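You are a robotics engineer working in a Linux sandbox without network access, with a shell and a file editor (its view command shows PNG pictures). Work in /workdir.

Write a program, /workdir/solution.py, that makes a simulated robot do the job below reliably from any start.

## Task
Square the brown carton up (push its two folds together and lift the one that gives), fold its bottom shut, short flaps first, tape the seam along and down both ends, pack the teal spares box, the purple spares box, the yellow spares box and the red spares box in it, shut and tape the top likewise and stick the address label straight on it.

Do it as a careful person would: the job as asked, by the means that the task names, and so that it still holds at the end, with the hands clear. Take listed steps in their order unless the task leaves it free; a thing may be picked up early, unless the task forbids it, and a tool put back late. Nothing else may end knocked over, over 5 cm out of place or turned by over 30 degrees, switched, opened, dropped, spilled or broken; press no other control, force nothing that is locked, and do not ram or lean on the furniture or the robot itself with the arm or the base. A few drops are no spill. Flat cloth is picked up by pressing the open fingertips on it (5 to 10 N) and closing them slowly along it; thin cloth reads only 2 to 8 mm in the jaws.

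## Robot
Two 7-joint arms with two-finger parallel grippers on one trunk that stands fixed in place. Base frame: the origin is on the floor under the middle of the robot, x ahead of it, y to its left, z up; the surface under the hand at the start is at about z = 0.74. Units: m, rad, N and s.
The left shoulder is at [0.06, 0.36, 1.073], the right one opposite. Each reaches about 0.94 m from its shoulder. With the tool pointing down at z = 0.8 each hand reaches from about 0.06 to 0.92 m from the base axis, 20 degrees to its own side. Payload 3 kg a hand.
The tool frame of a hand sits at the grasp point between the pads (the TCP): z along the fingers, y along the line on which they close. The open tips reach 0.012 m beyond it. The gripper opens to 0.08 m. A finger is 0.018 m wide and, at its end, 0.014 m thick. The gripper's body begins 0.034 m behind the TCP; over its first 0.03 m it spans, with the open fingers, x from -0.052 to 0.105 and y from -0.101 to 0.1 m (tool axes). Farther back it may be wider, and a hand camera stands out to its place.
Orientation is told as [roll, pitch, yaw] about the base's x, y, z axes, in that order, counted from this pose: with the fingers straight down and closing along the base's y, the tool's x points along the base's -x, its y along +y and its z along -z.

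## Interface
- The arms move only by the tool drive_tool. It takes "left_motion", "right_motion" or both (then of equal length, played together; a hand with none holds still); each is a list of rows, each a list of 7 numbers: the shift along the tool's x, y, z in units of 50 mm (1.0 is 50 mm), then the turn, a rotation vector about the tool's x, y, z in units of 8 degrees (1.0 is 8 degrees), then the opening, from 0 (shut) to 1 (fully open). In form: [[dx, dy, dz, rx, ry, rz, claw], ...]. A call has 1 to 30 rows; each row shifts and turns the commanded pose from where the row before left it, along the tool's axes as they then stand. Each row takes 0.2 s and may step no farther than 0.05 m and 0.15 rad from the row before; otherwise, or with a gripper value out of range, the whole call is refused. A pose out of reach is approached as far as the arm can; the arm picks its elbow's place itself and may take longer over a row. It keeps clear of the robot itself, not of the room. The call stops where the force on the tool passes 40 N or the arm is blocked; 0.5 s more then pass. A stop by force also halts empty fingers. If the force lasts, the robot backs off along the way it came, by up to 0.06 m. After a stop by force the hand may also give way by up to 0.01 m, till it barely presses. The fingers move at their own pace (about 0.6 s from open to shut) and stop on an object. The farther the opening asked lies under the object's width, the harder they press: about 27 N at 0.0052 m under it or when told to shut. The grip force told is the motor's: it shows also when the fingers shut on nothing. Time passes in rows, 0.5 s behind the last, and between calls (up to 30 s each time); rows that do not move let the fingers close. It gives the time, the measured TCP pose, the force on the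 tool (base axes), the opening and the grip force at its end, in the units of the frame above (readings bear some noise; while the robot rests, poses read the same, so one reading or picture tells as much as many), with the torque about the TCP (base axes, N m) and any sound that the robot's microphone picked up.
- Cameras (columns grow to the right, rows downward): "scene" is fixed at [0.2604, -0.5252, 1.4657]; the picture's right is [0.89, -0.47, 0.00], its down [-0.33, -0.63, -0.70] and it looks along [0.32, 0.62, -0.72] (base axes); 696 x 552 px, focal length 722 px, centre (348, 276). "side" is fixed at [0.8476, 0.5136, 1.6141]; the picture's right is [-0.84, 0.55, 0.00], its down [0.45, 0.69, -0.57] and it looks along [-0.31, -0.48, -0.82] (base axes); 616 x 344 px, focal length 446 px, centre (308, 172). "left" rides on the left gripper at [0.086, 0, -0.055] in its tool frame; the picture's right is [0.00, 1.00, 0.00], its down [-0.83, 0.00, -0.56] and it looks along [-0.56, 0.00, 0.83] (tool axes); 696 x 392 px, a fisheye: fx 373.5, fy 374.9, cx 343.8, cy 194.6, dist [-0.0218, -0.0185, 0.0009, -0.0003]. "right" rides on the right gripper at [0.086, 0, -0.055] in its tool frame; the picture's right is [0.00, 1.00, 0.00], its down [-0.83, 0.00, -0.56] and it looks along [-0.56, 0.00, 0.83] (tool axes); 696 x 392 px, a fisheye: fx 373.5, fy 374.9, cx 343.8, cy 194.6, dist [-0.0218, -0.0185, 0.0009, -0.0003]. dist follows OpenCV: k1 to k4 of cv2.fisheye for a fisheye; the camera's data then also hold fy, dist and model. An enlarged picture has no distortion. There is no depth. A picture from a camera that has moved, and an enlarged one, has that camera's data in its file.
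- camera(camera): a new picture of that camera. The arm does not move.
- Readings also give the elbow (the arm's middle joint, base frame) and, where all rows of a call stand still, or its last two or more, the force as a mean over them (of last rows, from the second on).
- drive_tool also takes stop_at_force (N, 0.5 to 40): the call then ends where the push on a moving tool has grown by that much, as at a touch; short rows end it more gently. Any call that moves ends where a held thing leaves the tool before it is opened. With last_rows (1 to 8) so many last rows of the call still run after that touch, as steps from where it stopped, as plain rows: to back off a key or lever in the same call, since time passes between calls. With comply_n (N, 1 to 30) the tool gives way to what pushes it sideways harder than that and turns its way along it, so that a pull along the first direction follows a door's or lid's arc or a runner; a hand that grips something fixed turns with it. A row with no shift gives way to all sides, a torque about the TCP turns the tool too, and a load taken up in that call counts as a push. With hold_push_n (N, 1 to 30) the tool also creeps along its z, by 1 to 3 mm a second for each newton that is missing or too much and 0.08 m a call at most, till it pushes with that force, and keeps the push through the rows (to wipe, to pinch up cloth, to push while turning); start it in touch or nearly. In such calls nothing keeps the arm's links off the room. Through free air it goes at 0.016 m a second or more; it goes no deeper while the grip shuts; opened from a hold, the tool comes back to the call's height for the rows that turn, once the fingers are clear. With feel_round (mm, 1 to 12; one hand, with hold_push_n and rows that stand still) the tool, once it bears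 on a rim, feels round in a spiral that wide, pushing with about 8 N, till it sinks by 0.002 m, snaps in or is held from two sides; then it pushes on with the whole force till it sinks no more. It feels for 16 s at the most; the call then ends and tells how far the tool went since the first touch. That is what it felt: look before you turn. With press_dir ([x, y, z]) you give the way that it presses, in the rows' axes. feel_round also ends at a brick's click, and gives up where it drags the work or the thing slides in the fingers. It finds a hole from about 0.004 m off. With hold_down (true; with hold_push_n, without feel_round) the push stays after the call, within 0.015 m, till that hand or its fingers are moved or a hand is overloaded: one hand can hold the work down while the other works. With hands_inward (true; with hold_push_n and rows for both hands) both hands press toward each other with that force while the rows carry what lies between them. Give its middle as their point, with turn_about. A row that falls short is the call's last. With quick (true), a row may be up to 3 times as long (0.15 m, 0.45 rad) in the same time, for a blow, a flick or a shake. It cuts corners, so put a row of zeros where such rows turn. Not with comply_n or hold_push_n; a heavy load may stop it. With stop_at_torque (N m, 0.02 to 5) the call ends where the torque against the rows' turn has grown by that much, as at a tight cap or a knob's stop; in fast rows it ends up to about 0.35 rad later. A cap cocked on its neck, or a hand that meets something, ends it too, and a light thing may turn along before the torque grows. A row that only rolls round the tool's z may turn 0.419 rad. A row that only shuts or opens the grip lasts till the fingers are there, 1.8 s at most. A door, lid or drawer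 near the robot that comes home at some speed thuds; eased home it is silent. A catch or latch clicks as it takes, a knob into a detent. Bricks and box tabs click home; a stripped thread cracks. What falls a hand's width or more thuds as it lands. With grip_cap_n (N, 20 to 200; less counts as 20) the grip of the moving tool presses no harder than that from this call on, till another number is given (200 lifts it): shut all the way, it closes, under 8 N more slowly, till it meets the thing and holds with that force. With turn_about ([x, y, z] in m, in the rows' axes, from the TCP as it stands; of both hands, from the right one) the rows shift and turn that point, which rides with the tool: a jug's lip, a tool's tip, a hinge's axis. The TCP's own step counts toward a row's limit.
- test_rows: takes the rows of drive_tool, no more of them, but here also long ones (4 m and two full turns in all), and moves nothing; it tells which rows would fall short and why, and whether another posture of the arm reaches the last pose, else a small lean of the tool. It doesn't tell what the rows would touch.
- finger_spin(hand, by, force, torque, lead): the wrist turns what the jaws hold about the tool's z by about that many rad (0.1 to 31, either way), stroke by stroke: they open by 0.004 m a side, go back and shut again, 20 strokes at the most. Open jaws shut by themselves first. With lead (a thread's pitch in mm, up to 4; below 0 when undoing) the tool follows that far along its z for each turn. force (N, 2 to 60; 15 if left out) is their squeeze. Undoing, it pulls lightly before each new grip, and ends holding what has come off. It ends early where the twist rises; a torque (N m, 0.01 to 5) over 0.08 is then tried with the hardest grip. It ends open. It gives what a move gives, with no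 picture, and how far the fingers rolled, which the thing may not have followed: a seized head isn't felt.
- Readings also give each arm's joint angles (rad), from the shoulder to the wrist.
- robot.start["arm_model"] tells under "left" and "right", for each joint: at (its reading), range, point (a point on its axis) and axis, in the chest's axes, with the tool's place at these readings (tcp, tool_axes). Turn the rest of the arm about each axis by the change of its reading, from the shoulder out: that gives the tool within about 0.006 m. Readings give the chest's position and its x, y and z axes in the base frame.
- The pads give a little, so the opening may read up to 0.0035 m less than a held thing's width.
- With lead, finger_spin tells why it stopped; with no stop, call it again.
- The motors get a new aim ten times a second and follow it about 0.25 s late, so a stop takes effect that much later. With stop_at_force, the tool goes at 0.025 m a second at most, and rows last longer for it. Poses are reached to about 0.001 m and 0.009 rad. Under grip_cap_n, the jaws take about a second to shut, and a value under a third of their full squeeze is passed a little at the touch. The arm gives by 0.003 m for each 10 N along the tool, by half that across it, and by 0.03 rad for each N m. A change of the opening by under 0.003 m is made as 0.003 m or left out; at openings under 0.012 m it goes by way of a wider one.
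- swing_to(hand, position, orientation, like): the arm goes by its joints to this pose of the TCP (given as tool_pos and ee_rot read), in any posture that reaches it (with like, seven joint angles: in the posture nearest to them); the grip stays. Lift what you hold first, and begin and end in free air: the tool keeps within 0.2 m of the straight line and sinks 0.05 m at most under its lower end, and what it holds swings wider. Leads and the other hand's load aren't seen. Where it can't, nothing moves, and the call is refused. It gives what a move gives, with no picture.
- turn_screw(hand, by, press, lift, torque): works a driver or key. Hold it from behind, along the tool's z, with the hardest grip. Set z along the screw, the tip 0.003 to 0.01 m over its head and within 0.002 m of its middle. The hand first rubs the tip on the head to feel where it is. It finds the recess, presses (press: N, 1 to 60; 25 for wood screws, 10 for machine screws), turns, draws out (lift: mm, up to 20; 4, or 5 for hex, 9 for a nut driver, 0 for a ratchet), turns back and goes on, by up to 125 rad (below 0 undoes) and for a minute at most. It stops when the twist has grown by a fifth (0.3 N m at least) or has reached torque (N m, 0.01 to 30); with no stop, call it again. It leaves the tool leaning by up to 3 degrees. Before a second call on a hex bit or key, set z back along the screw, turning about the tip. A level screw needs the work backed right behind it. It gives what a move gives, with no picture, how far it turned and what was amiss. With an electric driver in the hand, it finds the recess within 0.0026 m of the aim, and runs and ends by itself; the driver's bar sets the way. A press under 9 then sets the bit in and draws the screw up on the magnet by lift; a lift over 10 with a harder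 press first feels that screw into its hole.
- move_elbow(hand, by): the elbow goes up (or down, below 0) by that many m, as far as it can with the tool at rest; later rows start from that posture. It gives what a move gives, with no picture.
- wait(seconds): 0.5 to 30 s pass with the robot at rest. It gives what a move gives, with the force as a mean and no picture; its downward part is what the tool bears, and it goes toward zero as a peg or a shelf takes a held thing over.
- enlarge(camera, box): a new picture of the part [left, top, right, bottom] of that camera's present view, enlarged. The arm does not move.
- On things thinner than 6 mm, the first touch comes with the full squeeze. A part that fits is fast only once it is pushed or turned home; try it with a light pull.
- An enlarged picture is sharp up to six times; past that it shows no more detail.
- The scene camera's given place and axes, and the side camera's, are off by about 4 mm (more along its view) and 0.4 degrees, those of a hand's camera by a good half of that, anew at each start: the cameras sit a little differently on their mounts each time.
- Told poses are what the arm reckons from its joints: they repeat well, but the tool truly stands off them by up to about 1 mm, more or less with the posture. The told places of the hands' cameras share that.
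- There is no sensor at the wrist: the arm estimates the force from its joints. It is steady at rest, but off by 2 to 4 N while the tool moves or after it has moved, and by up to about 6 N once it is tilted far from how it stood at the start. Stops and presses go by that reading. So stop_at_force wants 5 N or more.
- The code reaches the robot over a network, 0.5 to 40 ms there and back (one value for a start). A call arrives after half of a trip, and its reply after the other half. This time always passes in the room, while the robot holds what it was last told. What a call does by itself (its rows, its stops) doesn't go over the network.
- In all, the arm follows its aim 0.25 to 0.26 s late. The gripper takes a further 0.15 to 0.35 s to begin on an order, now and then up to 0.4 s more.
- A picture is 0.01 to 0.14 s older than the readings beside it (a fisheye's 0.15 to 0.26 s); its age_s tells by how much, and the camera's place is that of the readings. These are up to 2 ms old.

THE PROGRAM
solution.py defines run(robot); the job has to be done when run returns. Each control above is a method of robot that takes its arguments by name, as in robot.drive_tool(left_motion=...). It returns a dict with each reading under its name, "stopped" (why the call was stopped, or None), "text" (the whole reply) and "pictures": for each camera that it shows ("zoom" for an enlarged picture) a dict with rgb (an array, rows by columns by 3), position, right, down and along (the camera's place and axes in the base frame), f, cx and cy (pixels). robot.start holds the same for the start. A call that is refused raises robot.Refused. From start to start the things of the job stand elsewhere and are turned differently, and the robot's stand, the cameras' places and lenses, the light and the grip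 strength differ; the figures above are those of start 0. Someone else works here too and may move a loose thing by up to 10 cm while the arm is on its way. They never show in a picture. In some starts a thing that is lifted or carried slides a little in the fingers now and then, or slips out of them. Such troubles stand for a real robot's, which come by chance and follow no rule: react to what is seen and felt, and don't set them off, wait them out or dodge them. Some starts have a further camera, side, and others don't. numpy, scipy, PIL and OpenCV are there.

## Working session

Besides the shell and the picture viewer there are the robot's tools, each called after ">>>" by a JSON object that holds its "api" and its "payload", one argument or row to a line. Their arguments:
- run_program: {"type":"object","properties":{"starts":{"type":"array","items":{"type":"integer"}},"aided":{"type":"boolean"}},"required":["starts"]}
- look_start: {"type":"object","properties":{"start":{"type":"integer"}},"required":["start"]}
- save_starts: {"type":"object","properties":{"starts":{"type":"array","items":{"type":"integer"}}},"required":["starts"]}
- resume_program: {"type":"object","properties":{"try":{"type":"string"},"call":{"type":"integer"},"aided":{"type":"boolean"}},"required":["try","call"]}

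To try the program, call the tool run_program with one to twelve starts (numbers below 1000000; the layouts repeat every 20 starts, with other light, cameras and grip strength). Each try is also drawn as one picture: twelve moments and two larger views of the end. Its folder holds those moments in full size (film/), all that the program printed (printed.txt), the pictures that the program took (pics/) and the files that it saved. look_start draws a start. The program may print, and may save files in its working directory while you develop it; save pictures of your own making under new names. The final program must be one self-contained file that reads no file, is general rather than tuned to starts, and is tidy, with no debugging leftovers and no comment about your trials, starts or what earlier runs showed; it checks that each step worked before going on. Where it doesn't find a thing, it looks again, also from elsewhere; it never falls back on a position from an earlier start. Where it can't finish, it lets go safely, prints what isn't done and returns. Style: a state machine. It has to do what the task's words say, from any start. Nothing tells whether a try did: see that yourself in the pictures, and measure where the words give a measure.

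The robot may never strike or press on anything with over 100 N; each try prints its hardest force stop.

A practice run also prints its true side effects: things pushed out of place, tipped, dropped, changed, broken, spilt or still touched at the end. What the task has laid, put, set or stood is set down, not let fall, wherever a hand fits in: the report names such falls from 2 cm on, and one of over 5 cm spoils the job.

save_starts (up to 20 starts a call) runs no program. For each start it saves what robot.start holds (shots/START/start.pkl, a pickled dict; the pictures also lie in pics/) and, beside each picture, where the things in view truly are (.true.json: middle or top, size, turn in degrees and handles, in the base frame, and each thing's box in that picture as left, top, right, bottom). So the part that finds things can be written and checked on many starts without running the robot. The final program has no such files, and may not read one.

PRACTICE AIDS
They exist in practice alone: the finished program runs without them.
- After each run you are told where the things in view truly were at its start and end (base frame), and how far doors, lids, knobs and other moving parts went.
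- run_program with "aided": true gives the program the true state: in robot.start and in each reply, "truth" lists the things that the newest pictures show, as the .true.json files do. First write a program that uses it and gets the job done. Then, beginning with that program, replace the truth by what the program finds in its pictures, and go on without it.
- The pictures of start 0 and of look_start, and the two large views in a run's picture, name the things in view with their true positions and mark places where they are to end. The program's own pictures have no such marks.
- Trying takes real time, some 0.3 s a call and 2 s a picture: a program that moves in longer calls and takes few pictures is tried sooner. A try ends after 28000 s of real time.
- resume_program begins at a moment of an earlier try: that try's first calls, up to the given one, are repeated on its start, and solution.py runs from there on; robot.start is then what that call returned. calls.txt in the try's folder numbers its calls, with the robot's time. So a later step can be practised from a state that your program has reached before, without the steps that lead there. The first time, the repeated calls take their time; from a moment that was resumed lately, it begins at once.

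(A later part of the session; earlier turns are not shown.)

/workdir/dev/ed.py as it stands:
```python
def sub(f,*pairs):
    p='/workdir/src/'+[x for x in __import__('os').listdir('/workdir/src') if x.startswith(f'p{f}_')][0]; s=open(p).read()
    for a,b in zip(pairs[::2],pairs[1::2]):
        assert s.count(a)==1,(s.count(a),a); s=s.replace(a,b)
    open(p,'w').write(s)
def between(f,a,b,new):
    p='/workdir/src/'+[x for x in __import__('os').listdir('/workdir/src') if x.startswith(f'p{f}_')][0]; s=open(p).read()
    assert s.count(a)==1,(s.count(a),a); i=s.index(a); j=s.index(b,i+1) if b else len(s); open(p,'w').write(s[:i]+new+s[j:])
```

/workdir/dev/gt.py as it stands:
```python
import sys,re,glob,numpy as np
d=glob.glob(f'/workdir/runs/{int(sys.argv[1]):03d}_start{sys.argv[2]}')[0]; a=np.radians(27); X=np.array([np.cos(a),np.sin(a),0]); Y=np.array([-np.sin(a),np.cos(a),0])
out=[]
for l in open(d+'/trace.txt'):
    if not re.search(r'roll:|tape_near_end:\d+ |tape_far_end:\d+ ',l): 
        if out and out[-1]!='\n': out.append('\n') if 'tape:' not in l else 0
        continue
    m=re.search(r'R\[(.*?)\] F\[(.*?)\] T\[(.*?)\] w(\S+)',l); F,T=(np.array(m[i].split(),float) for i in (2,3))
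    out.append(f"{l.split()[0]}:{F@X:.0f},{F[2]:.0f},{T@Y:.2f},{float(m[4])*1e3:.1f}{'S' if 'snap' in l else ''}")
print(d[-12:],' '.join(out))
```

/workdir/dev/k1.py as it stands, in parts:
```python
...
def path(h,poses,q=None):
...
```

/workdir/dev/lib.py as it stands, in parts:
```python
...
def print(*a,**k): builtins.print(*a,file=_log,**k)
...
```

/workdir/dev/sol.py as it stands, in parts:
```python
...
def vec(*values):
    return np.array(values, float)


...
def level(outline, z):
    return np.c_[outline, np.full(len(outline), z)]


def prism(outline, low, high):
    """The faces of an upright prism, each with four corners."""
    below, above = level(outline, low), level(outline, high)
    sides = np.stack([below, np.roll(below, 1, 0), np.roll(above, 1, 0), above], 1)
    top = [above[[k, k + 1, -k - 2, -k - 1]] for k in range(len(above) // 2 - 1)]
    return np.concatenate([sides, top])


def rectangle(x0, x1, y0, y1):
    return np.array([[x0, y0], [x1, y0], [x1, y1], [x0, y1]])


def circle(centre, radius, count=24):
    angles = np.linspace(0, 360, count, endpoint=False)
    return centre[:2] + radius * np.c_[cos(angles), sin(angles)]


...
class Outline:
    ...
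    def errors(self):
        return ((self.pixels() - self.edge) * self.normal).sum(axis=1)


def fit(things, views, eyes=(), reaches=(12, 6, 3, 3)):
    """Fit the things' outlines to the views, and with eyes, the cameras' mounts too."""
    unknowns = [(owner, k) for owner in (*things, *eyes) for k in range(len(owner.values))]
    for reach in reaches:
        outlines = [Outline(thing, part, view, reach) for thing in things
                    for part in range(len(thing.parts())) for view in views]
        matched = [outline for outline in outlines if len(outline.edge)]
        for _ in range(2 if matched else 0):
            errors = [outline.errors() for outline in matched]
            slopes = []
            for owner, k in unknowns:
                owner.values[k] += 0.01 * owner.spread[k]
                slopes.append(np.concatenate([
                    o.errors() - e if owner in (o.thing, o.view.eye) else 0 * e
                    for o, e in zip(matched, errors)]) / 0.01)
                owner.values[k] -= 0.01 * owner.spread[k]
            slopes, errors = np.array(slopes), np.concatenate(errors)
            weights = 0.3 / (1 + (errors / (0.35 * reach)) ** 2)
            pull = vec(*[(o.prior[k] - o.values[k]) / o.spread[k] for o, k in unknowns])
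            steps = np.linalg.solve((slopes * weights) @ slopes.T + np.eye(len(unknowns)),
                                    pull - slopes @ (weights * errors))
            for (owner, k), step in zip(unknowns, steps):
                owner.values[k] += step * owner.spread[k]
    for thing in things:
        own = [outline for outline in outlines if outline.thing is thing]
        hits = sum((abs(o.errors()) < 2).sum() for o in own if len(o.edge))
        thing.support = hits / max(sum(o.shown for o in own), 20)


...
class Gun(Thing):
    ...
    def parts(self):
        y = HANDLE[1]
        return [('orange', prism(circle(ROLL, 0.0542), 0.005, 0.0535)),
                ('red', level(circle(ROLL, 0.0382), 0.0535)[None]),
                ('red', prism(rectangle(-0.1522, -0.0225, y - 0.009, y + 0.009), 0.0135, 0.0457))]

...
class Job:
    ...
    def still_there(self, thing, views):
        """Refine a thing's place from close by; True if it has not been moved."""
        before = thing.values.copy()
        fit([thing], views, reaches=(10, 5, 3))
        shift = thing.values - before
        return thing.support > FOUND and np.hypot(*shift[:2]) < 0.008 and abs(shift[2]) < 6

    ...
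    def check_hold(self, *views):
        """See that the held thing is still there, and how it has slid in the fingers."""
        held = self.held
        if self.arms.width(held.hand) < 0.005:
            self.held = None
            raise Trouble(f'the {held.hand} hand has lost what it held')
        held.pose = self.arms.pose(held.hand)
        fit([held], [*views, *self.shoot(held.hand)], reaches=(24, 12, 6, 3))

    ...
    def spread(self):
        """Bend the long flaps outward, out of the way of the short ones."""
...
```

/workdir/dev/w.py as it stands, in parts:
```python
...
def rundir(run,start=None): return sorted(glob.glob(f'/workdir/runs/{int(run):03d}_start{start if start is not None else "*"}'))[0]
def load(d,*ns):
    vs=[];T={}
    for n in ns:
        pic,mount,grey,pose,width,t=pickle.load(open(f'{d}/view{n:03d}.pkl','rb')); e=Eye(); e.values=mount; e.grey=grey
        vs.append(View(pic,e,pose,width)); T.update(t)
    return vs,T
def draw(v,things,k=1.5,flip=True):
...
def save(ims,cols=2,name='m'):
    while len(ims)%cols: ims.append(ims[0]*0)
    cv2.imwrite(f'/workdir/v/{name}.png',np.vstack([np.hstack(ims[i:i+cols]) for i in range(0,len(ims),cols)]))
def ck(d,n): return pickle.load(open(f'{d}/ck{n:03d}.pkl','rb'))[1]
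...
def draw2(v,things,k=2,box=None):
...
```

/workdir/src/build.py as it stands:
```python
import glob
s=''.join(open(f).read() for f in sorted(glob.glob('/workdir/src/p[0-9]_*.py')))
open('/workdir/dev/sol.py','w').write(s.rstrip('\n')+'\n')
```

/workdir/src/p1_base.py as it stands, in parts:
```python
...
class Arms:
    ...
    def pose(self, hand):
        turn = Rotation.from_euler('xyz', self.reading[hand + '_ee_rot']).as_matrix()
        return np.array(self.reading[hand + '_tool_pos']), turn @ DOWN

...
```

```bash
cd /workdir && for s in 9 0; do head -24 runs/081_start$s/log.txt | cut -c1-200; done; python3 - <<'E'
import sys; sys.path.insert(0,'/workdir/dev')
from w import *
ims=[]
for s in (9,0):
    d=rundir(81,s); n=[int(f[-7:-4]) for f in sorted(glob.glob(d+'/ck*.pkl')) if pickle.load(open(f,'rb'))[0]=='square'][0]
    ns=[k for k in range(n,n+8) if glob.glob(d+f'/view{k:03d}.pkl')][:4]; print(ns)
    vs,T=load(d,*ns); c=ck(d,n)['carton']
    ims+=[draw2(v,[c],.7) for v in vs]
save(ims,4)
E
```

```text
[0|0s] survey
     6 find yellow[0.441 0.239] [67.5] s0.74 err[-1.9 -5.3 1.5]
     12 find Leaflet[0.728 -0.181] [-0.5] s0.70
     12 MISS Gun[0.545 -0.459] [14.2] s0.54
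     12 find teal[0.355 0.338] [64.0] s0.67 err[-1.0 -3.6 -2.0]
     12 find purple[0.369 0.113] [-13.4] s0.66 err[-1.4 -2.4 -0.4]
     12 find yellow[0.441 0.242] [66.2] s0.57 err[-1.7 -2.0 0.2]
     place [0.485 -0.17] [-0.4 -1.5 1.0 -0.4 0.4 -0.1] [1.0 -1.0 -0.3 -0.2 0.4 0.1] Leaflet[0.73 -0.178] [-0.4] s0.93
[20|30s] clear
[33|50s] clear
[41|59s] square
     44 near FlatCarton[0.455 -0.15] [-0.1] s0.71 err[-0.2 0.7 -0.1]
     47 MOVED FlatCarton[0.455 -0.15] [-0.1] s0.47 err[0.4 1.3 -0.1]
[51|74s] clear
[59|82s] square
     62 near FlatCarton[0.455 -0.15] [-0.2] s0.66 err[0.5 0.6 -0.2]
     65 MOVED FlatCarton[0.455 -0.15] [-0.1] s0.45 err[0.0 1.1 -0.1]
[69|97s] clear
[77|105s] square
     80 near FlatCarton[0.455 -0.15] [-0.0] s0.70 err[-0.0 0.6 -0.0]
     83 MOVED FlatCarton[0.455 -0.15] [-0.1] s0.48 err[0.2 0.7 -0.1]
[87|120s] clear
[95|128s] square
     98 near FlatCarton[0.455 -0.15] [-0.1] s0.75 err[0.1 1.0 -0.1]
[0|0s] survey
     6 find FlatCarton[0.524 -0.026] [10.7] s0.73 err[-2.1 -3.5 -0.3]
     6 find purple[0.494 0.271] [-81.2] s0.70 err[-0.8 -4.9 -0.2]
     12 find FlatCarton[0.524 -0.024] [10.9] s0.68 err[-2.7 -1.5 -0.1]
     12 find Label[0.671 0.315] [17.5] s0.63 err[-1.7 -2.0 -0.5]
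     12 find Leaflet[0.835 0.038] [-0.7] s0.74
     12 find Gun[0.541 -0.322] [23.4] s0.69 err[-2.1 0.4 1.4]
     12 find purple[0.492 0.274] [-81.7] s0.58 err[-2.6 -1.6 -0.7]
     12 find yellow[0.396 0.309] [-88.9] s0.70 err[-3.6 -1.6 0.1]
     12 find red[0.681 0.178] [-22.8] s0.70 err[-4.1 -3.6 -0.8]
     place [0.535 -0.09] [2.9 -0.8 -1.8 -0.0 0.2 -0.1] [-1.4 2.7 2.7 0.1 0.1 -0.0] Leaflet[0.836 0.04] [-0.7] s0.89
[16|27s] clear
     24 find Gun[0.542 -0.32] [23.1] s0.74 err[-0.7 2.1 1.1]
     26 near Gun[0.543 -0.32] [23.1] s0.63 err[-0.5 2.0 1.1]
     30 held Gun [-3.6 0.3 -3.5 0.0] s0.91 true[-0.0 1.0 0.0] tilt0
     33 held Gun [2.4 0.3 -2.5 0.7] s0.94 true[-0.0 1.0 0.0] tilt65
[40|75s] clear
     46 find Gun[0.544 -0.42] [24.3] s0.75
     48 near teal[0.474 0.425] [-40.0] s1.00 err[-0.2 -1.0 0.0]
     52 held teal [-1.8 -0.3 0.1 -1.1] s1.00 true[-1.0 1.0 1.0] tilt0
     55 held teal [-2.8 -0.1 1.3 1.8] s1.00 true[-1.0 1.0 -0.0] tilt0
[62|111s] clear
     68 find Gun[0.544 -0.42] [24.2] s0.74
[75|131s] clear
[43, 44, 46, 47]
[85, 86, 88, 89]
```

View /workdir/v/m.png

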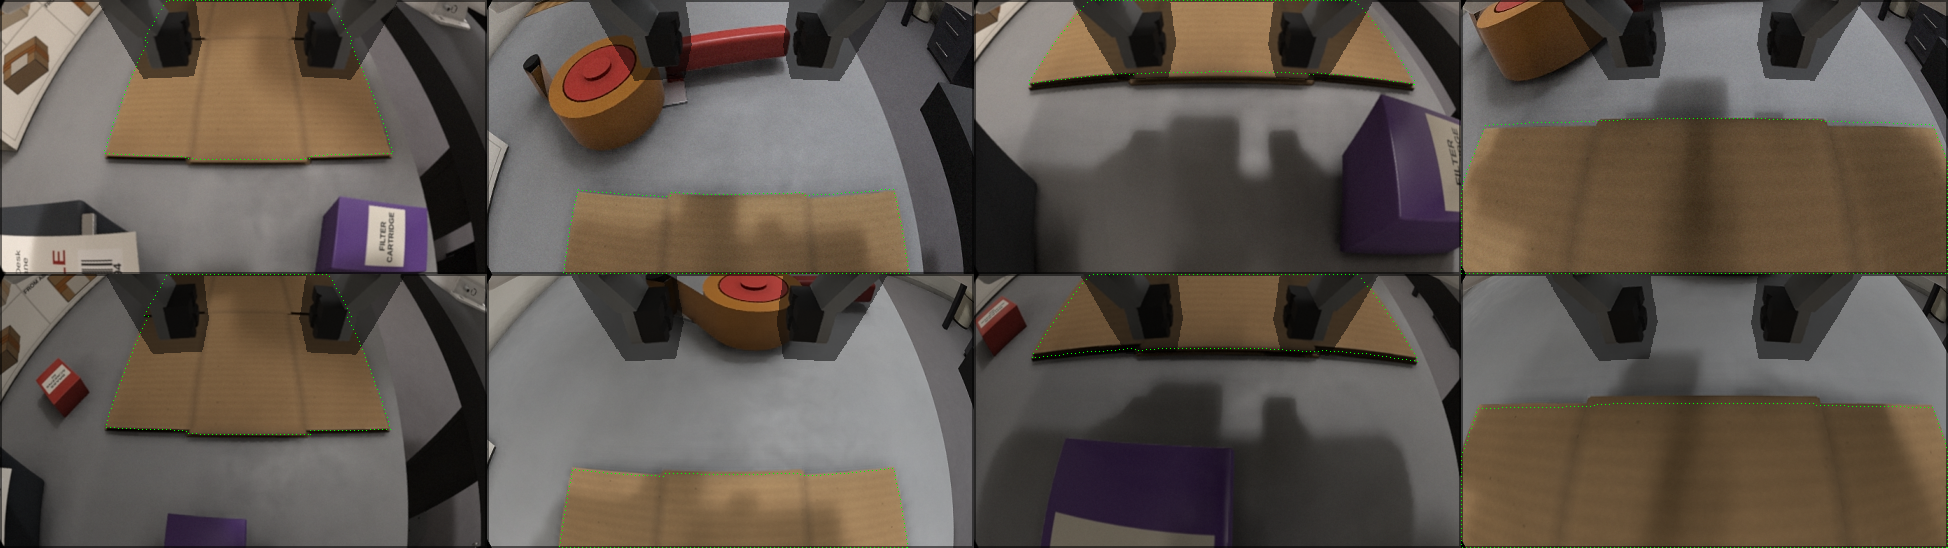

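```bash
cd /workdir && python3 - <<'E'
import sys; sys.path.insert(0,'dev')
from ed import *
sub(2,'''        hits = sum((abs(o.errors()) < 2).sum() for o in own if len(o.edge))
        thing.support = hits / max(sum(o.shown for o in own), 20)''','''        thing.support = sum(len(o.edge) for o in own) / max(sum(o.shown for o in own), 20)''')
sub(5,"fit([thing], views, reaches=(10, 5, 3))","fit([thing], views, reaches=(12, 6, 6))")
E
python3 src/build.py; cat > dev/t_handle.py <<'E'
from w import *
import re,sol
from scipy.optimize import least_squares
d=rundir(81,0); ns=[23,24,26,30,33]
ns=[n for n in ns if glob.glob(d+f'/view{n:03d}.pkl')]
vs,T=load(d,*ns); print(ns)
class G(Gun):
    shape=[(0.011,.002),(0.042,.004),(0.007,.002),(0.046,.002),(-0.1522,.002),(-0.0225,.002),(-.017,.003),(0.037,.003),(0.008,.003),(0.0542,.002),(0.0535,.002),(0.005,.002),(0.0382,.002),(0.0535,.002)]
    def parts(s):
        w1,h1,w2,h2,x0,x1,y,rx_,ry_,rr,top,bot,cr,ct=s.values[3:]; R=vec(rx_,ry_)
        return [('orange', prism(circle(R, rr), bot, top)),('red', level(circle(R, cr), ct)[None]),
          ('red',np.concatenate([prism(rectangle(x0,x1,y-w1,y+w1),.058-h1,h1),prism(rectangle(x0,x1,y-w2,y+w2),.058-h2,h2)]))]
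g0=ck(d,16)['gun']; g=G(*g0.values); g.spread[:3]=1e-3,1e-3,1
t=T['red tape gun']; print(t)
allv=load(d,6,9,12,19,22,24,26,30)[0] if 0 else load(d,*[n for n in range(1,31) if glob.glob(d+f'/view{n:03d}.pkl')])[0]
e=ck(d,16)['eyes']
allv=[v for v in allv if v.picture['position'][1]<0]
for v in allv: v.eye=e['right']
fit([g],allv,reaches=(12,6,4,3,3)); print(g.values[:3],g0.values,g.values[3:]*1e3,g.support)
save([draw(v,[g],1.2) for v in allv[-4:]],2)
E
cd dev; python3 t_handle.py
```

```text
[24, 26, 30, 33]
{'name': 'red tape gun', 'centre': [0.521, -0.429, 0.971], 'size': [0.307, 0.125, 0.058], 'yaw': 23.0, 'tilt': 65, 'foot_top_z': [0.819, 1.122], 'handles': [[0.492, -0.46, 1.056]]}
[ 0.5425 -0.3213 22.2535] [ 0.5423 -0.3214 23.2661] [  10.2216   44.6524   10.0333   45.3526 -151.3262  -22.0225  -17.6373   36.4079    8.9631   53.9142   55.6968    7.4228   37.9444   55.5829] 0.9306134603930911
```

View /workdir/v/m.png

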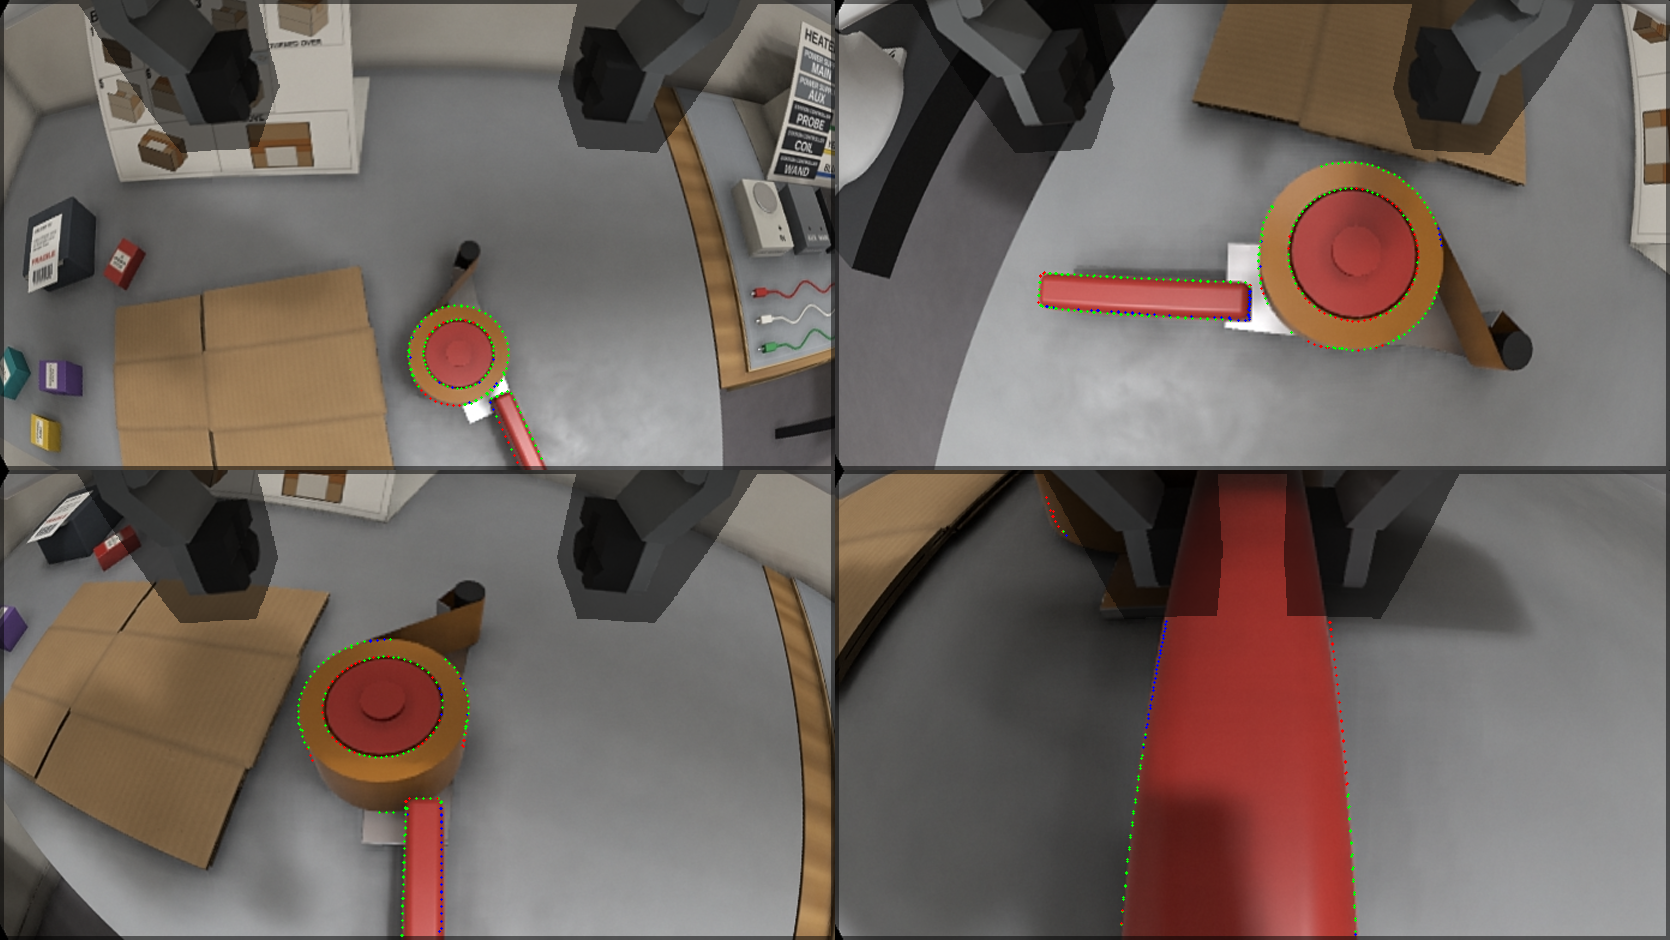

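```bash
cd /workdir && python3 - <<'E'
import sys; sys.path.insert(0,'dev')
from ed import *
sub(3,"prism(circle(ROLL, 0.0542), 0.005, 0.0535)","prism(circle(ROLL, 0.054), 0.007, 0.0555)","level(circle(ROLL, 0.0382), 0.0535)","level(circle(ROLL, 0.038), 0.0555)",
"rectangle(-0.1522, -0.0225, y - 0.009, y + 0.009), 0.0135, 0.0457)","rectangle(-0.1515, -0.022, y - 0.01, y + 0.01), 0.013, 0.045)")
sub(5,'''        held.pose = self.arms.pose(held.hand)
''','''        held.pose, held.prior = self.arms.pose(held.hand), held.values.copy()
        held.spread[0] = 0.005 if views or held.thing is not self.gun else 0.0001
''')
E
dev/S "until='lay_down'"
```

```text
(no output)
```

>>> {"api": "run_program", "payload": {
  "starts": [9,0],
  "aided": true
}}

```text
start 9: the program ran to its end; ended at 363 s after 152 calls; force stops 0; side effects: sc gun is still touched; picture: runs/082_start9/film.png
truly, at the start (base frame, m): brown carton middle [0.483, -0.061, 0.742], turned -90.0 degrees; teal spares box middle [0.356, 0.342, 0.76], turned -24.0 degrees; brown carton inside top [0.439, -0.061, 0.823], turned -90.0 degrees; purple spares box middle [0.37, 0.115, 0.761], turned -103.0 degrees; yellow spares box middle [0.443, 0.244, 0.756], turned 66.0 degrees; red spares box middle [0.545, 0.331, 0.752], turned 161.0 degrees; address label middle [0.556, 0.165, 0.815], turned -78.0 degrees; brown carton back wall middle [0.482, -0.221, 0.751], turned to 178.0 degrees (shut 90.0, open 0.0); brown carton back top flap middle [0.574, -0.222, 0.751], turned to 0.0 degrees (shut 90.0, open 0.0); brown carton right wall middle [0.482, -0.251, 0.745], turned to 2.0 degrees (shut 90.0, open 0.0); brown carton back bottom flap middle [0.391, -0.221, 0.751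], turned to 0.0 degrees (shut 90.0, open 0.0); brown carton left wall middle [0.484, -0.031, 0.748], turned to 2.0 degrees (shut 90.0, open 0.0); label feeder middle [0.582, 0.171, 0.777], turned -78.0 degrees; brown carton right top flap middle [0.57, -0.252, 0.745], turned to -0.0 degrees (shut 90.0, open 0.0); brown carton front top flap middle [0.575, -0.062, 0.742], turned to 0.0 degrees (shut 90.0, open 0.0); brown carton right bottom flap middle [0.395, -0.251, 0.745], turned to -0.0 degrees (shut 90.0, open 0.0)
truly, at the end (base frame, m): brown carton middle [0.425, -0.11, 0.871], turned -150.0 degrees; teal spares box middle [0.356, 0.342, 0.76], turned -24.0 degrees; brown carton inside top [0.466, -0.181, 0.916], turned -150.0 degrees; purple spares box middle [0.37, 0.115, 0.761], turned -103.0 degrees; yellow spares box middle [0.443, 0.244, 0.756], turned 66.0 degrees; red spares box middle [0.545, 0.331, 0.752], turned 161.0 degrees; address label middle [0.556, 0.165, 0.815], turned -78.0 degrees; brown carton back bottom flap middle [0.485, -0.227, 0.946], turned to 53.3 degrees (shut 90.0, open 0.0); brown carton front bottom flap middle [0.441, -0.138, 0.946], turned to 53.3 degrees (shut 90.0, open 0.0); red tape gun middle [0.639, -0.089, 1.011], turned -152.0 degrees; brown carton right bottom flap middle [0.402, -0.219, 0.919], turned to 88.9 degrees (shut 90.0, open 0.0); brown carton left bottom flap middle [0.524, -0.145, 0.914], turned to 95.7 degrees (shut 90.0, open 0.0); brown carton back wall middle [0.501, -0.255, 0.871], turned to 92.4 degrees (shut 90.0, open 0.0); brown carton right wall middle [0.366, -0.238, 0.871], turned to 87.6 degrees (shut 90.0, open 0.0); brown carton left wall middle [0.56, -0.127, 0.871], turned to 87.6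 degrees (shut 90.0, open 0.0); brown carton back top flap middle [0.501, -0.254, 0.78], turned to 1.0 degrees (shut 90.0, open 0.0)
truly, parts that move: brown carton back wall turns from 90 (shut) to 0 (open) degrees: 178 at the start, 45.9 to 178 on the way, 92.4 at the end; brown carton back top flap turns from 90 (shut) to 0 (open) degrees: 0 at the start, -0.1 to 1.7 on the way, 1 at the end; brown carton right wall turns from 90 (shut) to 0 (open) degrees: 2 at the start, 2 to 134.1 on the way, 87.6 at the end; brown carton back bottom flap turns from 90 (shut) to 0 (open) degrees: 0 at the start, -27.7 to 90.3 on the way, 53.3 at the end; brown carton left wall turns from 90 (shut) to 0 (open) degrees: 2 at the start, 2 to 134.1 on the way, 87.6 at the end; brown carton right top flap turns from 90 (shut) to 0 (open) degrees: -0 at the start, -0 to -0 on the way, 0 at the end; brown carton front top flap turns from 90 (shut) to 0 (open) degrees: 0 at the start, 0 to 2.2 on the way, 0.4 at the end; brown carton right bottom flap turns from 90 (shut) to 0 (open) degrees: -0 at the start, -0 to 144.4 on the way, 88.9 at the end
tape: the roller does not meet the far wall
letting go: a pose was out of reach
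letting go: a pose was out of reach
letting go: a pose was out of reach
Not done: tape its bottom, pack the boxes, fold its top shut, tape its top, stick the label on

start 0: the program ran to its end; ended at 512 s after 227 calls; force stops 0; side effects: none; picture: runs/082_start0/film.png
truly, at the start (base frame, m): brown carton middle [0.511, 0.056, 0.742], turned -79.0 degrees; teal spares box middle [0.474, 0.426, 0.76], turned 50.0 degrees; brown carton inside top [0.467, 0.048, 0.823], turned -79.0 degrees; purple spares box middle [0.495, 0.276, 0.761], turned -171.0 degrees; yellow spares box middle [0.4, 0.311, 0.756], turned 1.0 degrees; red spares box middle [0.685, 0.182, 0.752], turned 68.0 degrees; address label middle [0.673, 0.317, 0.815], turned -72.0 degrees; brown carton back wall middle [0.541, -0.101, 0.751], turned to 178.0 degrees (shut 90.0, open 0.0); brown carton back top flap middle [0.631, -0.084, 0.751], turned to 0.0 degrees (shut 90.0, open 0.0); brown carton left wall middle [0.506, 0.085, 0.748], turned to 2.0 degrees (shut 90.0, open 0.0); brown carton front top flap middle [0.601, 0.073, 0.742], turned to 0.0 degrees (shut 90.0, open 0.0); brown carton left top flap middle [0.591, 0.102, 0.748], turned to 0.0 degrees (shut 90.0, open 0.0); brown carton right wall middle [0.546, -0.131, 0.745], turned to 2.0 degrees (shut 90.0, open 0.0); brown carton right top flap middle [0.632, -0.115, 0.745], turned to -0.0 degrees (shut 90.0, open 0.0); brown carton back bottom flap middle [0.451, -0.118, 0.751], turned to 0.0 degrees (shut 90.0, open 0.0); brown carton front bottom flap middle [0.421, 0.039, 0.742], turned to 0.0 degrees (shut 90.0, open 0.0)
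truly, at the end (base frame, m): brown carton middle [0.5, -0.015, 0.871], turned -153.0 degrees; teal spares box middle [0.481, 0.411, 0.76], turned 90.0 degrees; brown carton inside top [0.537, -0.088, 0.916], turned -153.0 degrees; purple spares box middle [0.495, 0.276, 0.761], turned -171.0 degrees; yellow spares box middle [0.4, 0.311, 0.756], turned 1.0 degrees; red spares box middle [0.701, 0.157, 0.752], turned 68.0 degrees; address label middle [0.673, 0.317, 0.815], turned -72.0 degrees; brown carton back bottom flap middle [0.55, -0.127, 0.922], turned to 90.2 degrees (shut 90.0, open 0.0); brown carton right bottom flap middle [0.472, -0.123, 0.917], turned to 91.2 degrees (shut 90.0, open 0.0); brown carton back wall middle [0.569, -0.163, 0.871], turned to 92.2 degrees (shut 90.0, open 0.0); brown carton right wall middle [0.435, -0.14, 0.871], turned to 87.8 degrees (shut 90.0, open 0.0); brown carton front bottom flap middle [0.518, -0.051, 0.922], turned to 90.4 degrees (shut 90.0, open 0.0); brown carton left bottom flap middle [0.597, -0.056, 0.915], turned to 94.8 degrees (shut 90.0, open 0.0); red tape gun middle [0.544, -0.418, 0.769], turned 24.0 degrees; brown carton back top flap middle [0.569, -0.163, 0.78], turned to 1.3 degrees (shut 90.0, open 0.0); label feeder middle [0.698, 0.325, 0.777], turned -72.0 degrees
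truly, parts that move: brown carton back wall turns from 90 (shut) to 0 (open) degrees: 178 at the start, 45.6 to 178 on the way, 92.2 at the end; brown carton back top flap turns from 90 (shut) to 0 (open) degrees: 0 at the start, -0.2 to 1.3 on the way, 1.3 at the end; brown carton left wall turns from 90 (shut) to 0 (open) degrees: 2 at the start, 2 to 134.4 on the way, 87.8 at the end; brown carton front top flap turns from 90 (shut) to 0 (open) degrees: 0 at the start, -0.2 to 1.2 on the way, 0.4 at the end; brown carton left top flap turns from 90 (shut) to 0 (open) degrees: 0 at the start, 0 to 0 on the way, 0 at the end; brown carton right wall turns from 90 (shut) to 0 (open) degrees: 2 at the start, 2 to 134.4 on the way, 87.8 at the end; brown carton right top flap turns from 90 (shut) to 0 (open) degrees: -0 at the start, -0 to 0.1 on the way, 0.1 at the end; brown carton back bottom flap turns from 90 (shut) to 0 (open) degrees: 0 at the start, -27.4 to 90.3 on the way, 90.2 at the end
```

```bash
cd /workdir; for s in 9 0; do sed -n '/square/,$p' runs/082_start$s/log.txt | cut -c1-200; python3 dev/gt.py 82 $s; done
```

```text
[37|54s] square
     40 near FlatCarton[0.455 -0.15] [-0.2] s0.99 err[0.2 -0.4 -0.2]
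     43 near FlatCarton[0.455 -0.151] [-0.1] s0.77 err[0.4 -1.2 -0.1]
[56|142s] stand_up
     59 find Carton/Lo[0.456 -0.144] [0.0 2.0 -0.0 1.0 0.0 1.0] s0.95 err[-0.7 -5.7] z0.853 yaw -90.0 lw=88 bw=92
     59 MISS Carton/So[0.455 -0.151] [-0.0 0.0 0.0 0.0 0.0 0.0] s0.42
     59 MISS FlatCarton[0.455 -0.151] [-0.1] s0.37
[72|181s] stand_up
     75 MISS Carton/Lo[0.485 -0.17] [27.0 0.0 0.0 0.0 0.0 0.0] s0.18
     75 find Carton/So[0.485 -0.171] [28.0 2.0 -0.0 0.0 0.0 1.0] s0.97 err[-0.0 -1.7] z0.871 yaw -152.0 bw=92 lw=88 rw=88 ft=2
     75 MISS FlatCarton[0.485 -0.17] [27.0] s0.26
[77|190s] spread
     80 find Carton/So[0.486 -0.171] [28.0 2.0 -0.0 1.0 -0.0 2.0] s0.97 err[0.2 -1.8] z0.871 yaw -152.0 bw=92 lw=88 rw=88 ft=2
     80 find Carton/So[0.486 -0.171] [28.0 2.0 81.0 88.0 0.0 2.0] s0.77 err[0.3 -1.8] z0.871 yaw -152.0 bw=92 lw=88 rw=88 ft=2
     83 near Carton/So[0.485 -0.17] [28.0 2.0 -1.0 -1.0 0.0 1.0] s0.97 err[-0.2 -0.0] z0.871 yaw -152.0 bw=92 rw=88 lw=88 ft=2
[89|210s] fold_short
     92 find Carton/So[0.485 -0.172] [29.0 3.0 -0.0 0.0 -8.0 -8.0] s0.97 err[-0.5 -0.7] z0.871 yaw -152.0 fb=-10 bb=-10 bw=92 rw=88 lw=88 ft=1 bt=2
     92 find Carton/So[0.486 -0.173] [29.0 3.0 86.0 88.0 -9.0 -10.0] s0.78 err[-0.5 -1.1] z0.871 yaw -152.0 fb=-10 bb=-10 bw=92 rw=88 lw=88 ft=1 bt=2
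     95 near Carton/So[0.486 -0.173] [28.0 3.0 -4.0 -2.0 -10.0 -9.0] s0.85 err[-0.5 -1.4] z0.871 yaw -152.0 lw=88 rw=88 fb=-10 bb=-10 bw=92
[104|259s] fold_long
     107 find Carton/So[0.483 -0.173] [28.0 3.0 88.0 78.0 -10.0 -9.0] s0.93 err[-0.2 -1.1] z0.871 yaw -153.0 bb=-11 fb=-10 rb=88 lb=96 bw=92 lw=88 rw=88 bt=1
     107 find Carton/So[0.483 -0.173] [28.0 3.0 88.0 88.0 83.0 84.0] s0.71 err[-0.3 -1.1] z0.871 yaw -153.0 bb=-11 fb=-10 rb=88 lb=96 bw=92 lw=88 rw=88 bt=1
     110 near Carton/So[0.484 -0.174] [28.0 2.0 88.0 88.0 -10.0 -6.0] s0.98 err[0.5 -1.8] z0.871 yaw -153.0 bb=-11 fb=-10 bw=92 rb=88 lb=96 lw=88 rw=88 bt=1
[117|303s] tape
     120 find Carton/So[0.483 -0.174] [29.0 4.0 88.0 88.0 51.0 52.0] s0.95 err[-0.4 -1.5] z0.871 yaw -152.0 fb=50 bb=52 rb=89 lb=96 bw=92 lw=88 rw=88 bt=1
     120 find Carton/So[0.483 -0.174] [28.0 4.0 88.0 88.0 86.0 86.0] s0.81 err[-0.4 -1.6] z0.871 yaw -152.0 fb=50 bb=52 rb=89 lb=96 bw=92 lw=88 rw=88 bt=1
     126 near Gun[0.544 -0.453] [13.9] s0.92 err[-1.7 0.6 0.9]
     130 held Gun [-0.0 0.9 -0.4 0.1] s0.88 true[1.0 0.0 0.0] tilt0
     134 held Gun [1.2 0.7 1.4 0.6] s0.65 true[1.0 -0.0 1.0] tilt90
     136 near Carton/So[0.484 -0.173] [28.0 2.0 88.0 86.0 54.0 55.0] s0.92 err[0.5 -0.7] z0.871 yaw -152.0 bb=52 fb=50 rb=89 lb=96 rw=88 bw=92 lw=88
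     141 held Gun [1.2 0.4 1.2 0.5] s0.93 true[1.0 0.0 0.0] tilt90
!! tape: the roller does not meet the far wall
    148 rest:239 drive_tool   ['left hand out of reach, approached as far as the arm can: row 1 (row 1: the arm would meet the other arm; short by 0.005 m and 0.0 rad)']
!! letting go: a pose was out of reach
    150 let_go:1145 drive_tool   ['left hand out of reach, approached as far as the arm can: row 3 (row 3: the arm would meet the other arm; short by 0.004 m and 0.0 rad)']
!! letting go: a pose was out of reach
    152 let_go:1145 drive_tool   ['left hand out of reach, approached as far as the arm can: row 3 (row 3: the arm would meet the other arm; short by 0.004 m and 0.0 rad)']
!! letting go: a pose was out of reach
!! Not done: tape its bottom, pack the boxes, fold its top shut, tape its top, stick the label on
END done 2 {} 363s
s/082_start9 139:-0,-2,-0.21,22.0 140:1,-4,-0.07,22.0 142:5,-6,-0.21,22.0 143:5,-6,-0.54,22.2 144:5,-6,-0.63,22.6 145:6,-5,-0.71,23.0 146:7,-4,-0.66,23.2 

[83|136s] square
     86 near FlatCarton[0.526 -0.024] [10.8] s1.00 err[-0.1 -1.4 -0.2]
     89 near FlatCarton[0.527 -0.025] [10.7] s0.85 err[0.2 -2.0 -0.3]
[102|224s] stand_up
     105 find Carton/Lo[0.525 -0.015] [11.0 1.0 -1.0 1.0 0.0 1.0] s0.99 err[0.5 -1.2] z0.853 yaw -79.0 lw=89 bw=91
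     105 MISS Carton/So[0.527 -0.025] [11.0 0.0 0.0 0.0 0.0 0.0] s0.41
     105 MISS FlatCarton[0.527 -0.025] [10.7] s0.37
[118|264s] stand_up
     121 MISS Carton/Lo[0.535 -0.09] [27.0 0.0 0.0 0.0 0.0 0.0] s0.14
     121 find Carton/So[0.536 -0.088] [27.0 2.0 0.0 -0.0 1.0 1.0] s0.96 err[-0.0 0.1] z0.871 yaw -153.0 bw=92 rw=88 lw=88
     121 MISS FlatCarton[0.535 -0.09] [27.0] s0.09
[123|275s] spread
     126 find Carton/So[0.536 -0.089] [27.0 2.0 -0.0 0.0 -0.0 2.0] s0.97 err[0.1 -0.2] z0.871 yaw -153.0 bw=92 lw=88 rw=88
     126 find Carton/So[0.536 -0.089] [27.0 2.0 78.0 80.0 2.0 1.0] s0.76 err[0.0 -0.1] z0.871 yaw -153.0 bw=92 lw=88 rw=88
     129 near Carton/So[0.535 -0.089] [27.0 2.0 -1.0 -1.0 1.0 1.0] s1.00 err[-0.9 -0.4] z0.871 yaw -153.0 bw=92 lw=88 rw=88
[135|293s] fold_short
     138 find Carton/So[0.537 -0.088] [28.0 2.0 -1.0 0.0 -9.0 -8.0] s0.97 err[0.4 0.1] z0.871 yaw -153.0 fb=-11 bb=-10 bw=92 lw=88 rw=88
     138 find Carton/So[0.537 -0.088] [28.0 2.0 80.0 81.0 -11.0 -10.0] s0.78 err[0.4 0.0] z0.871 yaw -153.0 fb=-11 bb=-10 bw=92 lw=88 rw=88
     141 near Carton/So[0.536 -0.088] [28.0 3.0 -5.0 -3.0 -9.0 -9.0] s0.80 err[-0.3 -0.1] z0.871 yaw -153.0 lw=88 rw=88 fb=-11 bb=-10 bw=92
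[150|342s] fold_long
     153 find Carton/So[0.534 -0.089] [27.0 2.0 84.0 92.0 -10.0 -9.0] s0.94 err[-1.2 0.8] z0.871 yaw -154.0 bb=-10 fb=-11 rb=89 lb=95 bw=92 rw=88 lw=88 bt=1
     153 find Carton/So[0.534 -0.089] [27.0 3.0 88.0 88.0 85.0 84.0] s0.74 err[-1.3 0.8] z0.871 yaw -154.0 bb=-10 fb=-11 rb=89 lb=95 bw=92 rw=88 lw=88 bt=1
     156 near Carton/So[0.534 -0.089] [26.0 2.0 88.0 88.0 -6.0 -6.0] s0.98 err[-1.3 0.4] z0.871 yaw -154.0 bb=-10 fb=-11 bw=92 rb=89 lb=95 lw=88 rw=88 bt=1
[163|385s] tape
     166 find Carton/So[0.534 -0.089] [27.0 3.0 88.0 88.0 51.0 54.0] s0.96 err[-0.4 0.2] z0.871 yaw -153.0 fb=51 bb=52 rb=89 lb=95 bw=92 rw=88 lw=88 bt=1 ft=1
     166 find Carton/So[0.534 -0.089] [27.0 3.0 88.0 88.0 85.0 86.0] s0.82 err[-0.5 0.2] z0.871 yaw -153.0 fb=51 bb=52 rb=89 lb=95 bw=92 rw=88 lw=88 bt=1 ft=1
     172 near Gun[0.542 -0.419] [24.3] s0.90 err[-1.4 0.7 1.3]
     176 held Gun [-0.0 1.0 0.8 -0.4] s0.84 true[-1.0 0.0 1.0] tilt0
     180 held Gun [0.7 0.4 2.8 0.4] s0.67 true[-1.0 1.0 1.0] tilt90
     182 near Carton/So[0.536 -0.088] [27.0 2.0 88.0 87.0 54.0 55.0] s0.86 err[1.4 1.4] z0.871 yaw -153.0 bb=52 fb=51 rb=89 lb=95 rw=88 bw=92 lw=88
     187 held Gun [0.7 -0.1 2.5 0.2] s0.91 true[-1.0 1.0 1.0] tilt90
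     194 held Gun [0.6 0.4 2.2 0.1] s0.94 true[-2.0 0.0 1.0] tilt90
     197 SLID Gun [0.6 -1.6 7.3 4.5] s0.66 true[-0.0 2.0 1.0] tilt90
    206 tape_near_end:1626 drive_tool ['snap']  
     211 held Gun [0.7 0.8 2.1 0.7] s0.95 true[-2.0 1.0 1.0] tilt65
[219|500s] check_tape
     222 find Carton/So[0.534 -0.089] [27.0 3.0 88.0 88.0 85.0 81.0] s0.94 err[-0.4 -0.0] z0.871 yaw -153.0 fb=90 bb=90 rb=91 lb=95 bw=92 lw=88 rw=88 bt=1
     222 find Carton/So[0.534 -0.089] [27.0 3.0 88.0 88.0 84.0 80.0] s0.94 err[-0.3 0.0] z0.871 yaw -153.0 fb=90 bb=90 rb=91 lb=95 bw=92 lw=88 rw=88 bt=1
[227|512s] lay_down
END done 3 {('clear', 0, 4): 4} 512s
s/082_start0 185:1,-8,0.26,21.9 186:1,-8,0.21,21.9 188:5,-8,-0.46,21.9 189:6,-8,-0.65,22.1 190:5,-6,-0.41,22.1 191:3,4,0.59,22.1 195:2,0,-0.45,23.0 196:2,-5,-0.11,22.5 198:0,-8,0.47,21.9 199:-5,-7,1.06,22.3 200:-4,-6,1.00,22.3 201:1,-6,0.50,22.3 202:0,-9,0.31,22.3 203:1,-9,0.31,22.3 204:1,-9,0.33,22.3 205:1,-9,0.31,22.3 206:-2,-9,0.63,22.3S 207:2,-8,0.32,22.3 
```

```bash
cd /workdir && ls; ls dev | tr '\n' ' '; cat NOTES* notes* dev/*.md 2>/dev/null | head -60; grep -n -i -B1 -A12 "def .*far\|push" dev/steps.py | sed -n 1,70p; grep -E "^(1[34][0-9]) " runs/079_start9/trace.txt | grep -E "roll|far" | sed -E 's/ q\[.*//' | cut -c1-150; grep -E "^(1[34][0-9]) " runs/082_start9/trace.txt | grep -E "roll|far" | sed -E 's/ q\[.*//' | cut -c1-150
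```

```text
dev
pics
runs
shots
solution.py
src
start0
v
B L S T __pycache__ c1.py c2.py ed.py exp.py g1.py gt.py gun0.npy gun1.npy gun10.npy gun11.npy gun12.npy gun13.npy gun14.npy gun15.npy gun16.npy gun17.npy gun18.npy gun19.npy gun2.npy gun3.npy gun4.npy gun5.npy gun6.npy gun7.npy gun8.npy gun9.npy harness.py k1.py k4.py k5.py kin.py lay.py lay2.py lib.py lib0.py m.py meas1.py montage.py sol.py steps.py t_flap.py t_handle.py t_held.py v1.py v2.py v3.py w.py 228-    b.move(**{h:[(W(0,sg*0.05,0.15),Q@Rz(-sg*90*D)@R0),(W(0,sg*0.2,0.15),Q@R0)]})
229:def roller_push(b,n,T0):
230:    """push on the roller along n, from the change of wrist torque"""
231-    p,R=b.pose('right'); a=np.cross(roller_now(b)-p,n); return (A(*b.last['right_wrist_torque'])-T0)@a/(a@a)
232:def tape2(b,C,Q,PH=62,FAR=-8):
233-    r=0.0125; hw=0.1138; W=lambda x,y,z: C+Q@A(x,y,z); X=Q@A(1,0,0)
234-    R=Q@Ry(-10*D)@R0
235-    b.move(left=[(W(-0.03,0,0.006),R,0.7)],step=0.004,hold=2); b.show('hold')
236-    def go(pts,tag,step=0.008): b.move(right=[gun_pose(W(x,0,z),phi,Q) for x,z,phi in pts],step=step,ang=0.06,hold=2); gs(b,tag)
237-    b.move(right=[gun_pose(W(0.06,-0.18,0.04),10,Q),gun_pose(W(0.15,-0.05,0.03),0,Q),gun_pose(W(0.15,0,-0.03),FAR,Q)])
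238-    zs=-0.06; go([(hw+r+0.006,zs,FAR)],'before'); T0=A(*b.last['right_wrist_torque']); d=0.008
239-    for i in range(4):
240:        go([(hw+r-d,zs,FAR)],'far',0.004); f=roller_push(b,X,T0); print('   push',d,f)
241-        if f>5.5: break
242-        d+=min(0.004,(6.5-f)/600)
243-    arc=lambda a,d: (np.cos(a*D)*(r-d),np.sin(a*D)*(r-d))
244:    go([(hw+r-d,-0.03,FAR)],'up'); print('   push',roller_push(b,X,T0))
245-    t=0.006
246-    go([(hw+r-d,-0.002,FAR)]+[(hw+arc(a,e)[0],arc(a,e)[1],FAR) for a,e in((30,d*0.8),(60,d*0.5),(90,t))]+[(0.07,r-t,FAR)],'over')
247-    Rl=out_R(Q,1,27); L=W(0,0.06,0)-Rl@A(0.009,0,0.012)
248-    b.move(left=[(W(-0.05,0,0.05),),(W(-0.04,0.12,0.08),),(L+A(0,0,0.03),Rl,1.0)]); b.move(left=[(L+A(0,0,-0.008),)],step=0.008,hold=2); b.show('left on')
249-    go([(0,r-t,15)],'top'); go([(-0.06,r-t,42)],'top'); go([(-hw+0.01,r-t,PH)],'top')
250-    go([(-hw-0.004,r-0.004,PH),(-hw-0.011,0.005,PH),(-hw-r-0.001,-0.004,PH)],'corner'); T0=A(*b.last['right_wrist_torque'])
251-    e=0.006
252-    for i in range(3):
253:        go([(-hw-r+e,-0.008,PH)],'near',0.004); f=roller_push(b,-X,T0); print('   push',e,f)
254-        if f>5: break
255-        e+=min(0.004,(6-f)/800)
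256-    go([(-hw-r+e,-0.03,PH)],'down')
257-    go([(-hw-r+e,-0.06,PH)],'down')
258-    for phi in (50,44,40,36): go([(-hw-r+e-0.002,-0.06,phi)],phi)
259-    go([(-hw-r-0.02,-0.06,36),(-hw-r-0.04,-0.04,36)],'off')
260-    b.go('right',b.cmd['right'][0]+A(0,0,0.1))
261-def gun_back(b,p,R):
262-    b.move(right=[(A(0.45,-0.35,1.08),R),(p+A(0,0,0.2),),(p+A(0,0,0.02),)]); b.move(right=[(p+A(0,0,0.001),)],step=0.005,hold=2); gs(b,'down')
263-    b.move(right=[(None,None,0.8)],hold=3); b.move(right=[(p+A(0,0,0.25),)])
264-def side_grip(M,Q,turned,off,half,swing,tau=12*D,g=1.0):
265-    B=Q@Ry(turned); out=[]
--
301-
302:def tape3(b,C,Q,PH=62,FAR=-20,zs=-0.055):
303-    r=0.0125; hw=0.1138; W=lambda x,y,z: C+Q@A(x,y,z); X=Q@A(1,0,0)
304-    R=Q@Ry(-10*D)@R0
305-    b.move(left=[(W(-0.03,0.03,0.12),R,0.7),(W(-0.03,0,0.05),)])
306-    b.move(left=[(W(-0.03,0,0.006),R,0.7)],step=0.006,hold=2); b.show('hold')
307-    def go(pts,tag,step=0.008): b.move(right=[gun_pose(W(x,0,z),phi,Q) for x,z,phi in pts],step=step,ang=0.06,hold=2); gs(b,tag)
308-    g=gun_pose(W(0.06,-0.18,0.04),10,Q); b.move(right=g); print(b.last['right_joint angles'],b.last['right_elbow'])
309-    b.move(right=[gun_pose(W(0.15,-0.05,0.03),0,Q),gun_pose(W(0.15,0,-0.03),FAR,Q)])
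310-    go([(hw+r+0.006,zs,FAR)],'before'); T0=A(*b.last['right_wrist_torque']); d=0.006
311-    for i in range(4):
312:        go([(hw+r-d,zs,FAR)],'far',0.004); f=roller_push(b,X,T0); print('   push',d,f)
313-        if f>4.5: break
314-        d+=min(0.004,(5.2-f)/600)
315-    b.pic('scene')
316-    arc=lambda a,d: (np.cos(a*D)*(r-d),np.sin(a*D)*(r-d))
317:    for z in (-0.047,-0.039,-0.03,-0.015): go([(hw+r-d,z,FAR)],'up'); print('   push',roller_push(b,X,T0))
318-    t=0.006
319-    go([(hw+r-d,0,FAR),(hw+r-d-0.002,0.006,FAR),(hw-0.002,r-0.002,FAR),(hw-0.012,r-0.003,FAR),(hw-0.025,r-t,FAR),(0.07,r-t,-5)],'over')
320-    Rl=out_R(Q,1,27); L=W(0,0.06,0)-Rl@A(0.009,0,0.012)
321-    b.move(left=[(W(-0.05,0,0.05),),(W(-0.04,0.12,0.08),),(L+A(0,0,0.03),Rl,1.0)]); b.move(left=[(L+A(0,0,-0.008),)],step=0.008,hold=2); b.show('left on')
322-    go([(0,r-t,15)],'top'); go([(-0.06,r-t,42)],'top'); go([(-hw+0.01,r-t,PH)],'top')
323-    go([(-hw-0.004,r-0.004,PH),(-hw-0.011,0.005,PH),(-hw-r-0.001,-0.004,PH)],'corner'); T0=A(*b.last['right_wrist_torque'])
324-    e=0.006
325:    go([(-hw-r+e,-0.008,PH)],'near',0.004); print('   push',e,roller_push(b,-X,T0))
326-    go([(-hw-r+e,-0.03,PH)],'down')
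327-    go([(-hw-r+e,zs,PH)],'down'); b.pic('scene')
328-    go([(-hw-r+0.001,zs,PH)],'relieve')
329-    for d in (0.006,0.003,0.0,-0.002,-0.004,-0.006):
330-        b.heard=[]; b.move(right=[gun_pose_blade(W(-hw-d,0,zs+0.026),36,Q)],step=0.004,ang=0.06,hold=2); h=' '.join(b.heard); gs(b,f'blade {d}')
331-        if 'snap' in h: break
149 369s tape:1441>tape_far_end:1466 R[0.671 -0.082 1.074] F[-0.8 0.2 -4.6] T[-0.16 -0.04 -0.13] w0.022
139 349s tape:1570>tape_far_end:1595 R[0.666 -0.075 1.07] F[-0.4 0.5 -2.0] T[-0.1 -0.29 -0.15] w0.022 g20.7
140 351s tape_far_end:1596>roll:1584 R[0.651 -0.083 1.054] F[0.4 1.8 -4.3] T[0.17 0.01 -0.04] w0.022 g21.1
142 352s tape_far_end:1600>roll:1584 R[0.642 -0.088 1.054] F[4.1 2.8 -5.5] T[0.58 0.06 0.0] w0.022 g21.2
143 353s tape_far_end:1600>roll:1584 R[0.638 -0.09 1.055] F[3.7 3.3 -6.0] T[0.67 -0.27 0.05] w0.0222 g20.9
144 354s tape_far_end:1600>roll:1584 R[0.635 -0.092 1.055] F[3.9 3.9 -5.7] T[0.56 -0.42 -0.02] w0.0226 g21.4
145 356s tape_far_end:1600>roll:1584 R[0.632 -0.094 1.055] F[4.5 3.5 -5.1] T[0.45 -0.57 -0.07] w0.023 g21.3
146 357s tape_far_end:1600>roll:1584 R[0.63 -0.095 1.054] F[5.7 3.5 -4.3] T[0.44 -0.52 0.11] w0.0232 g21.0
```

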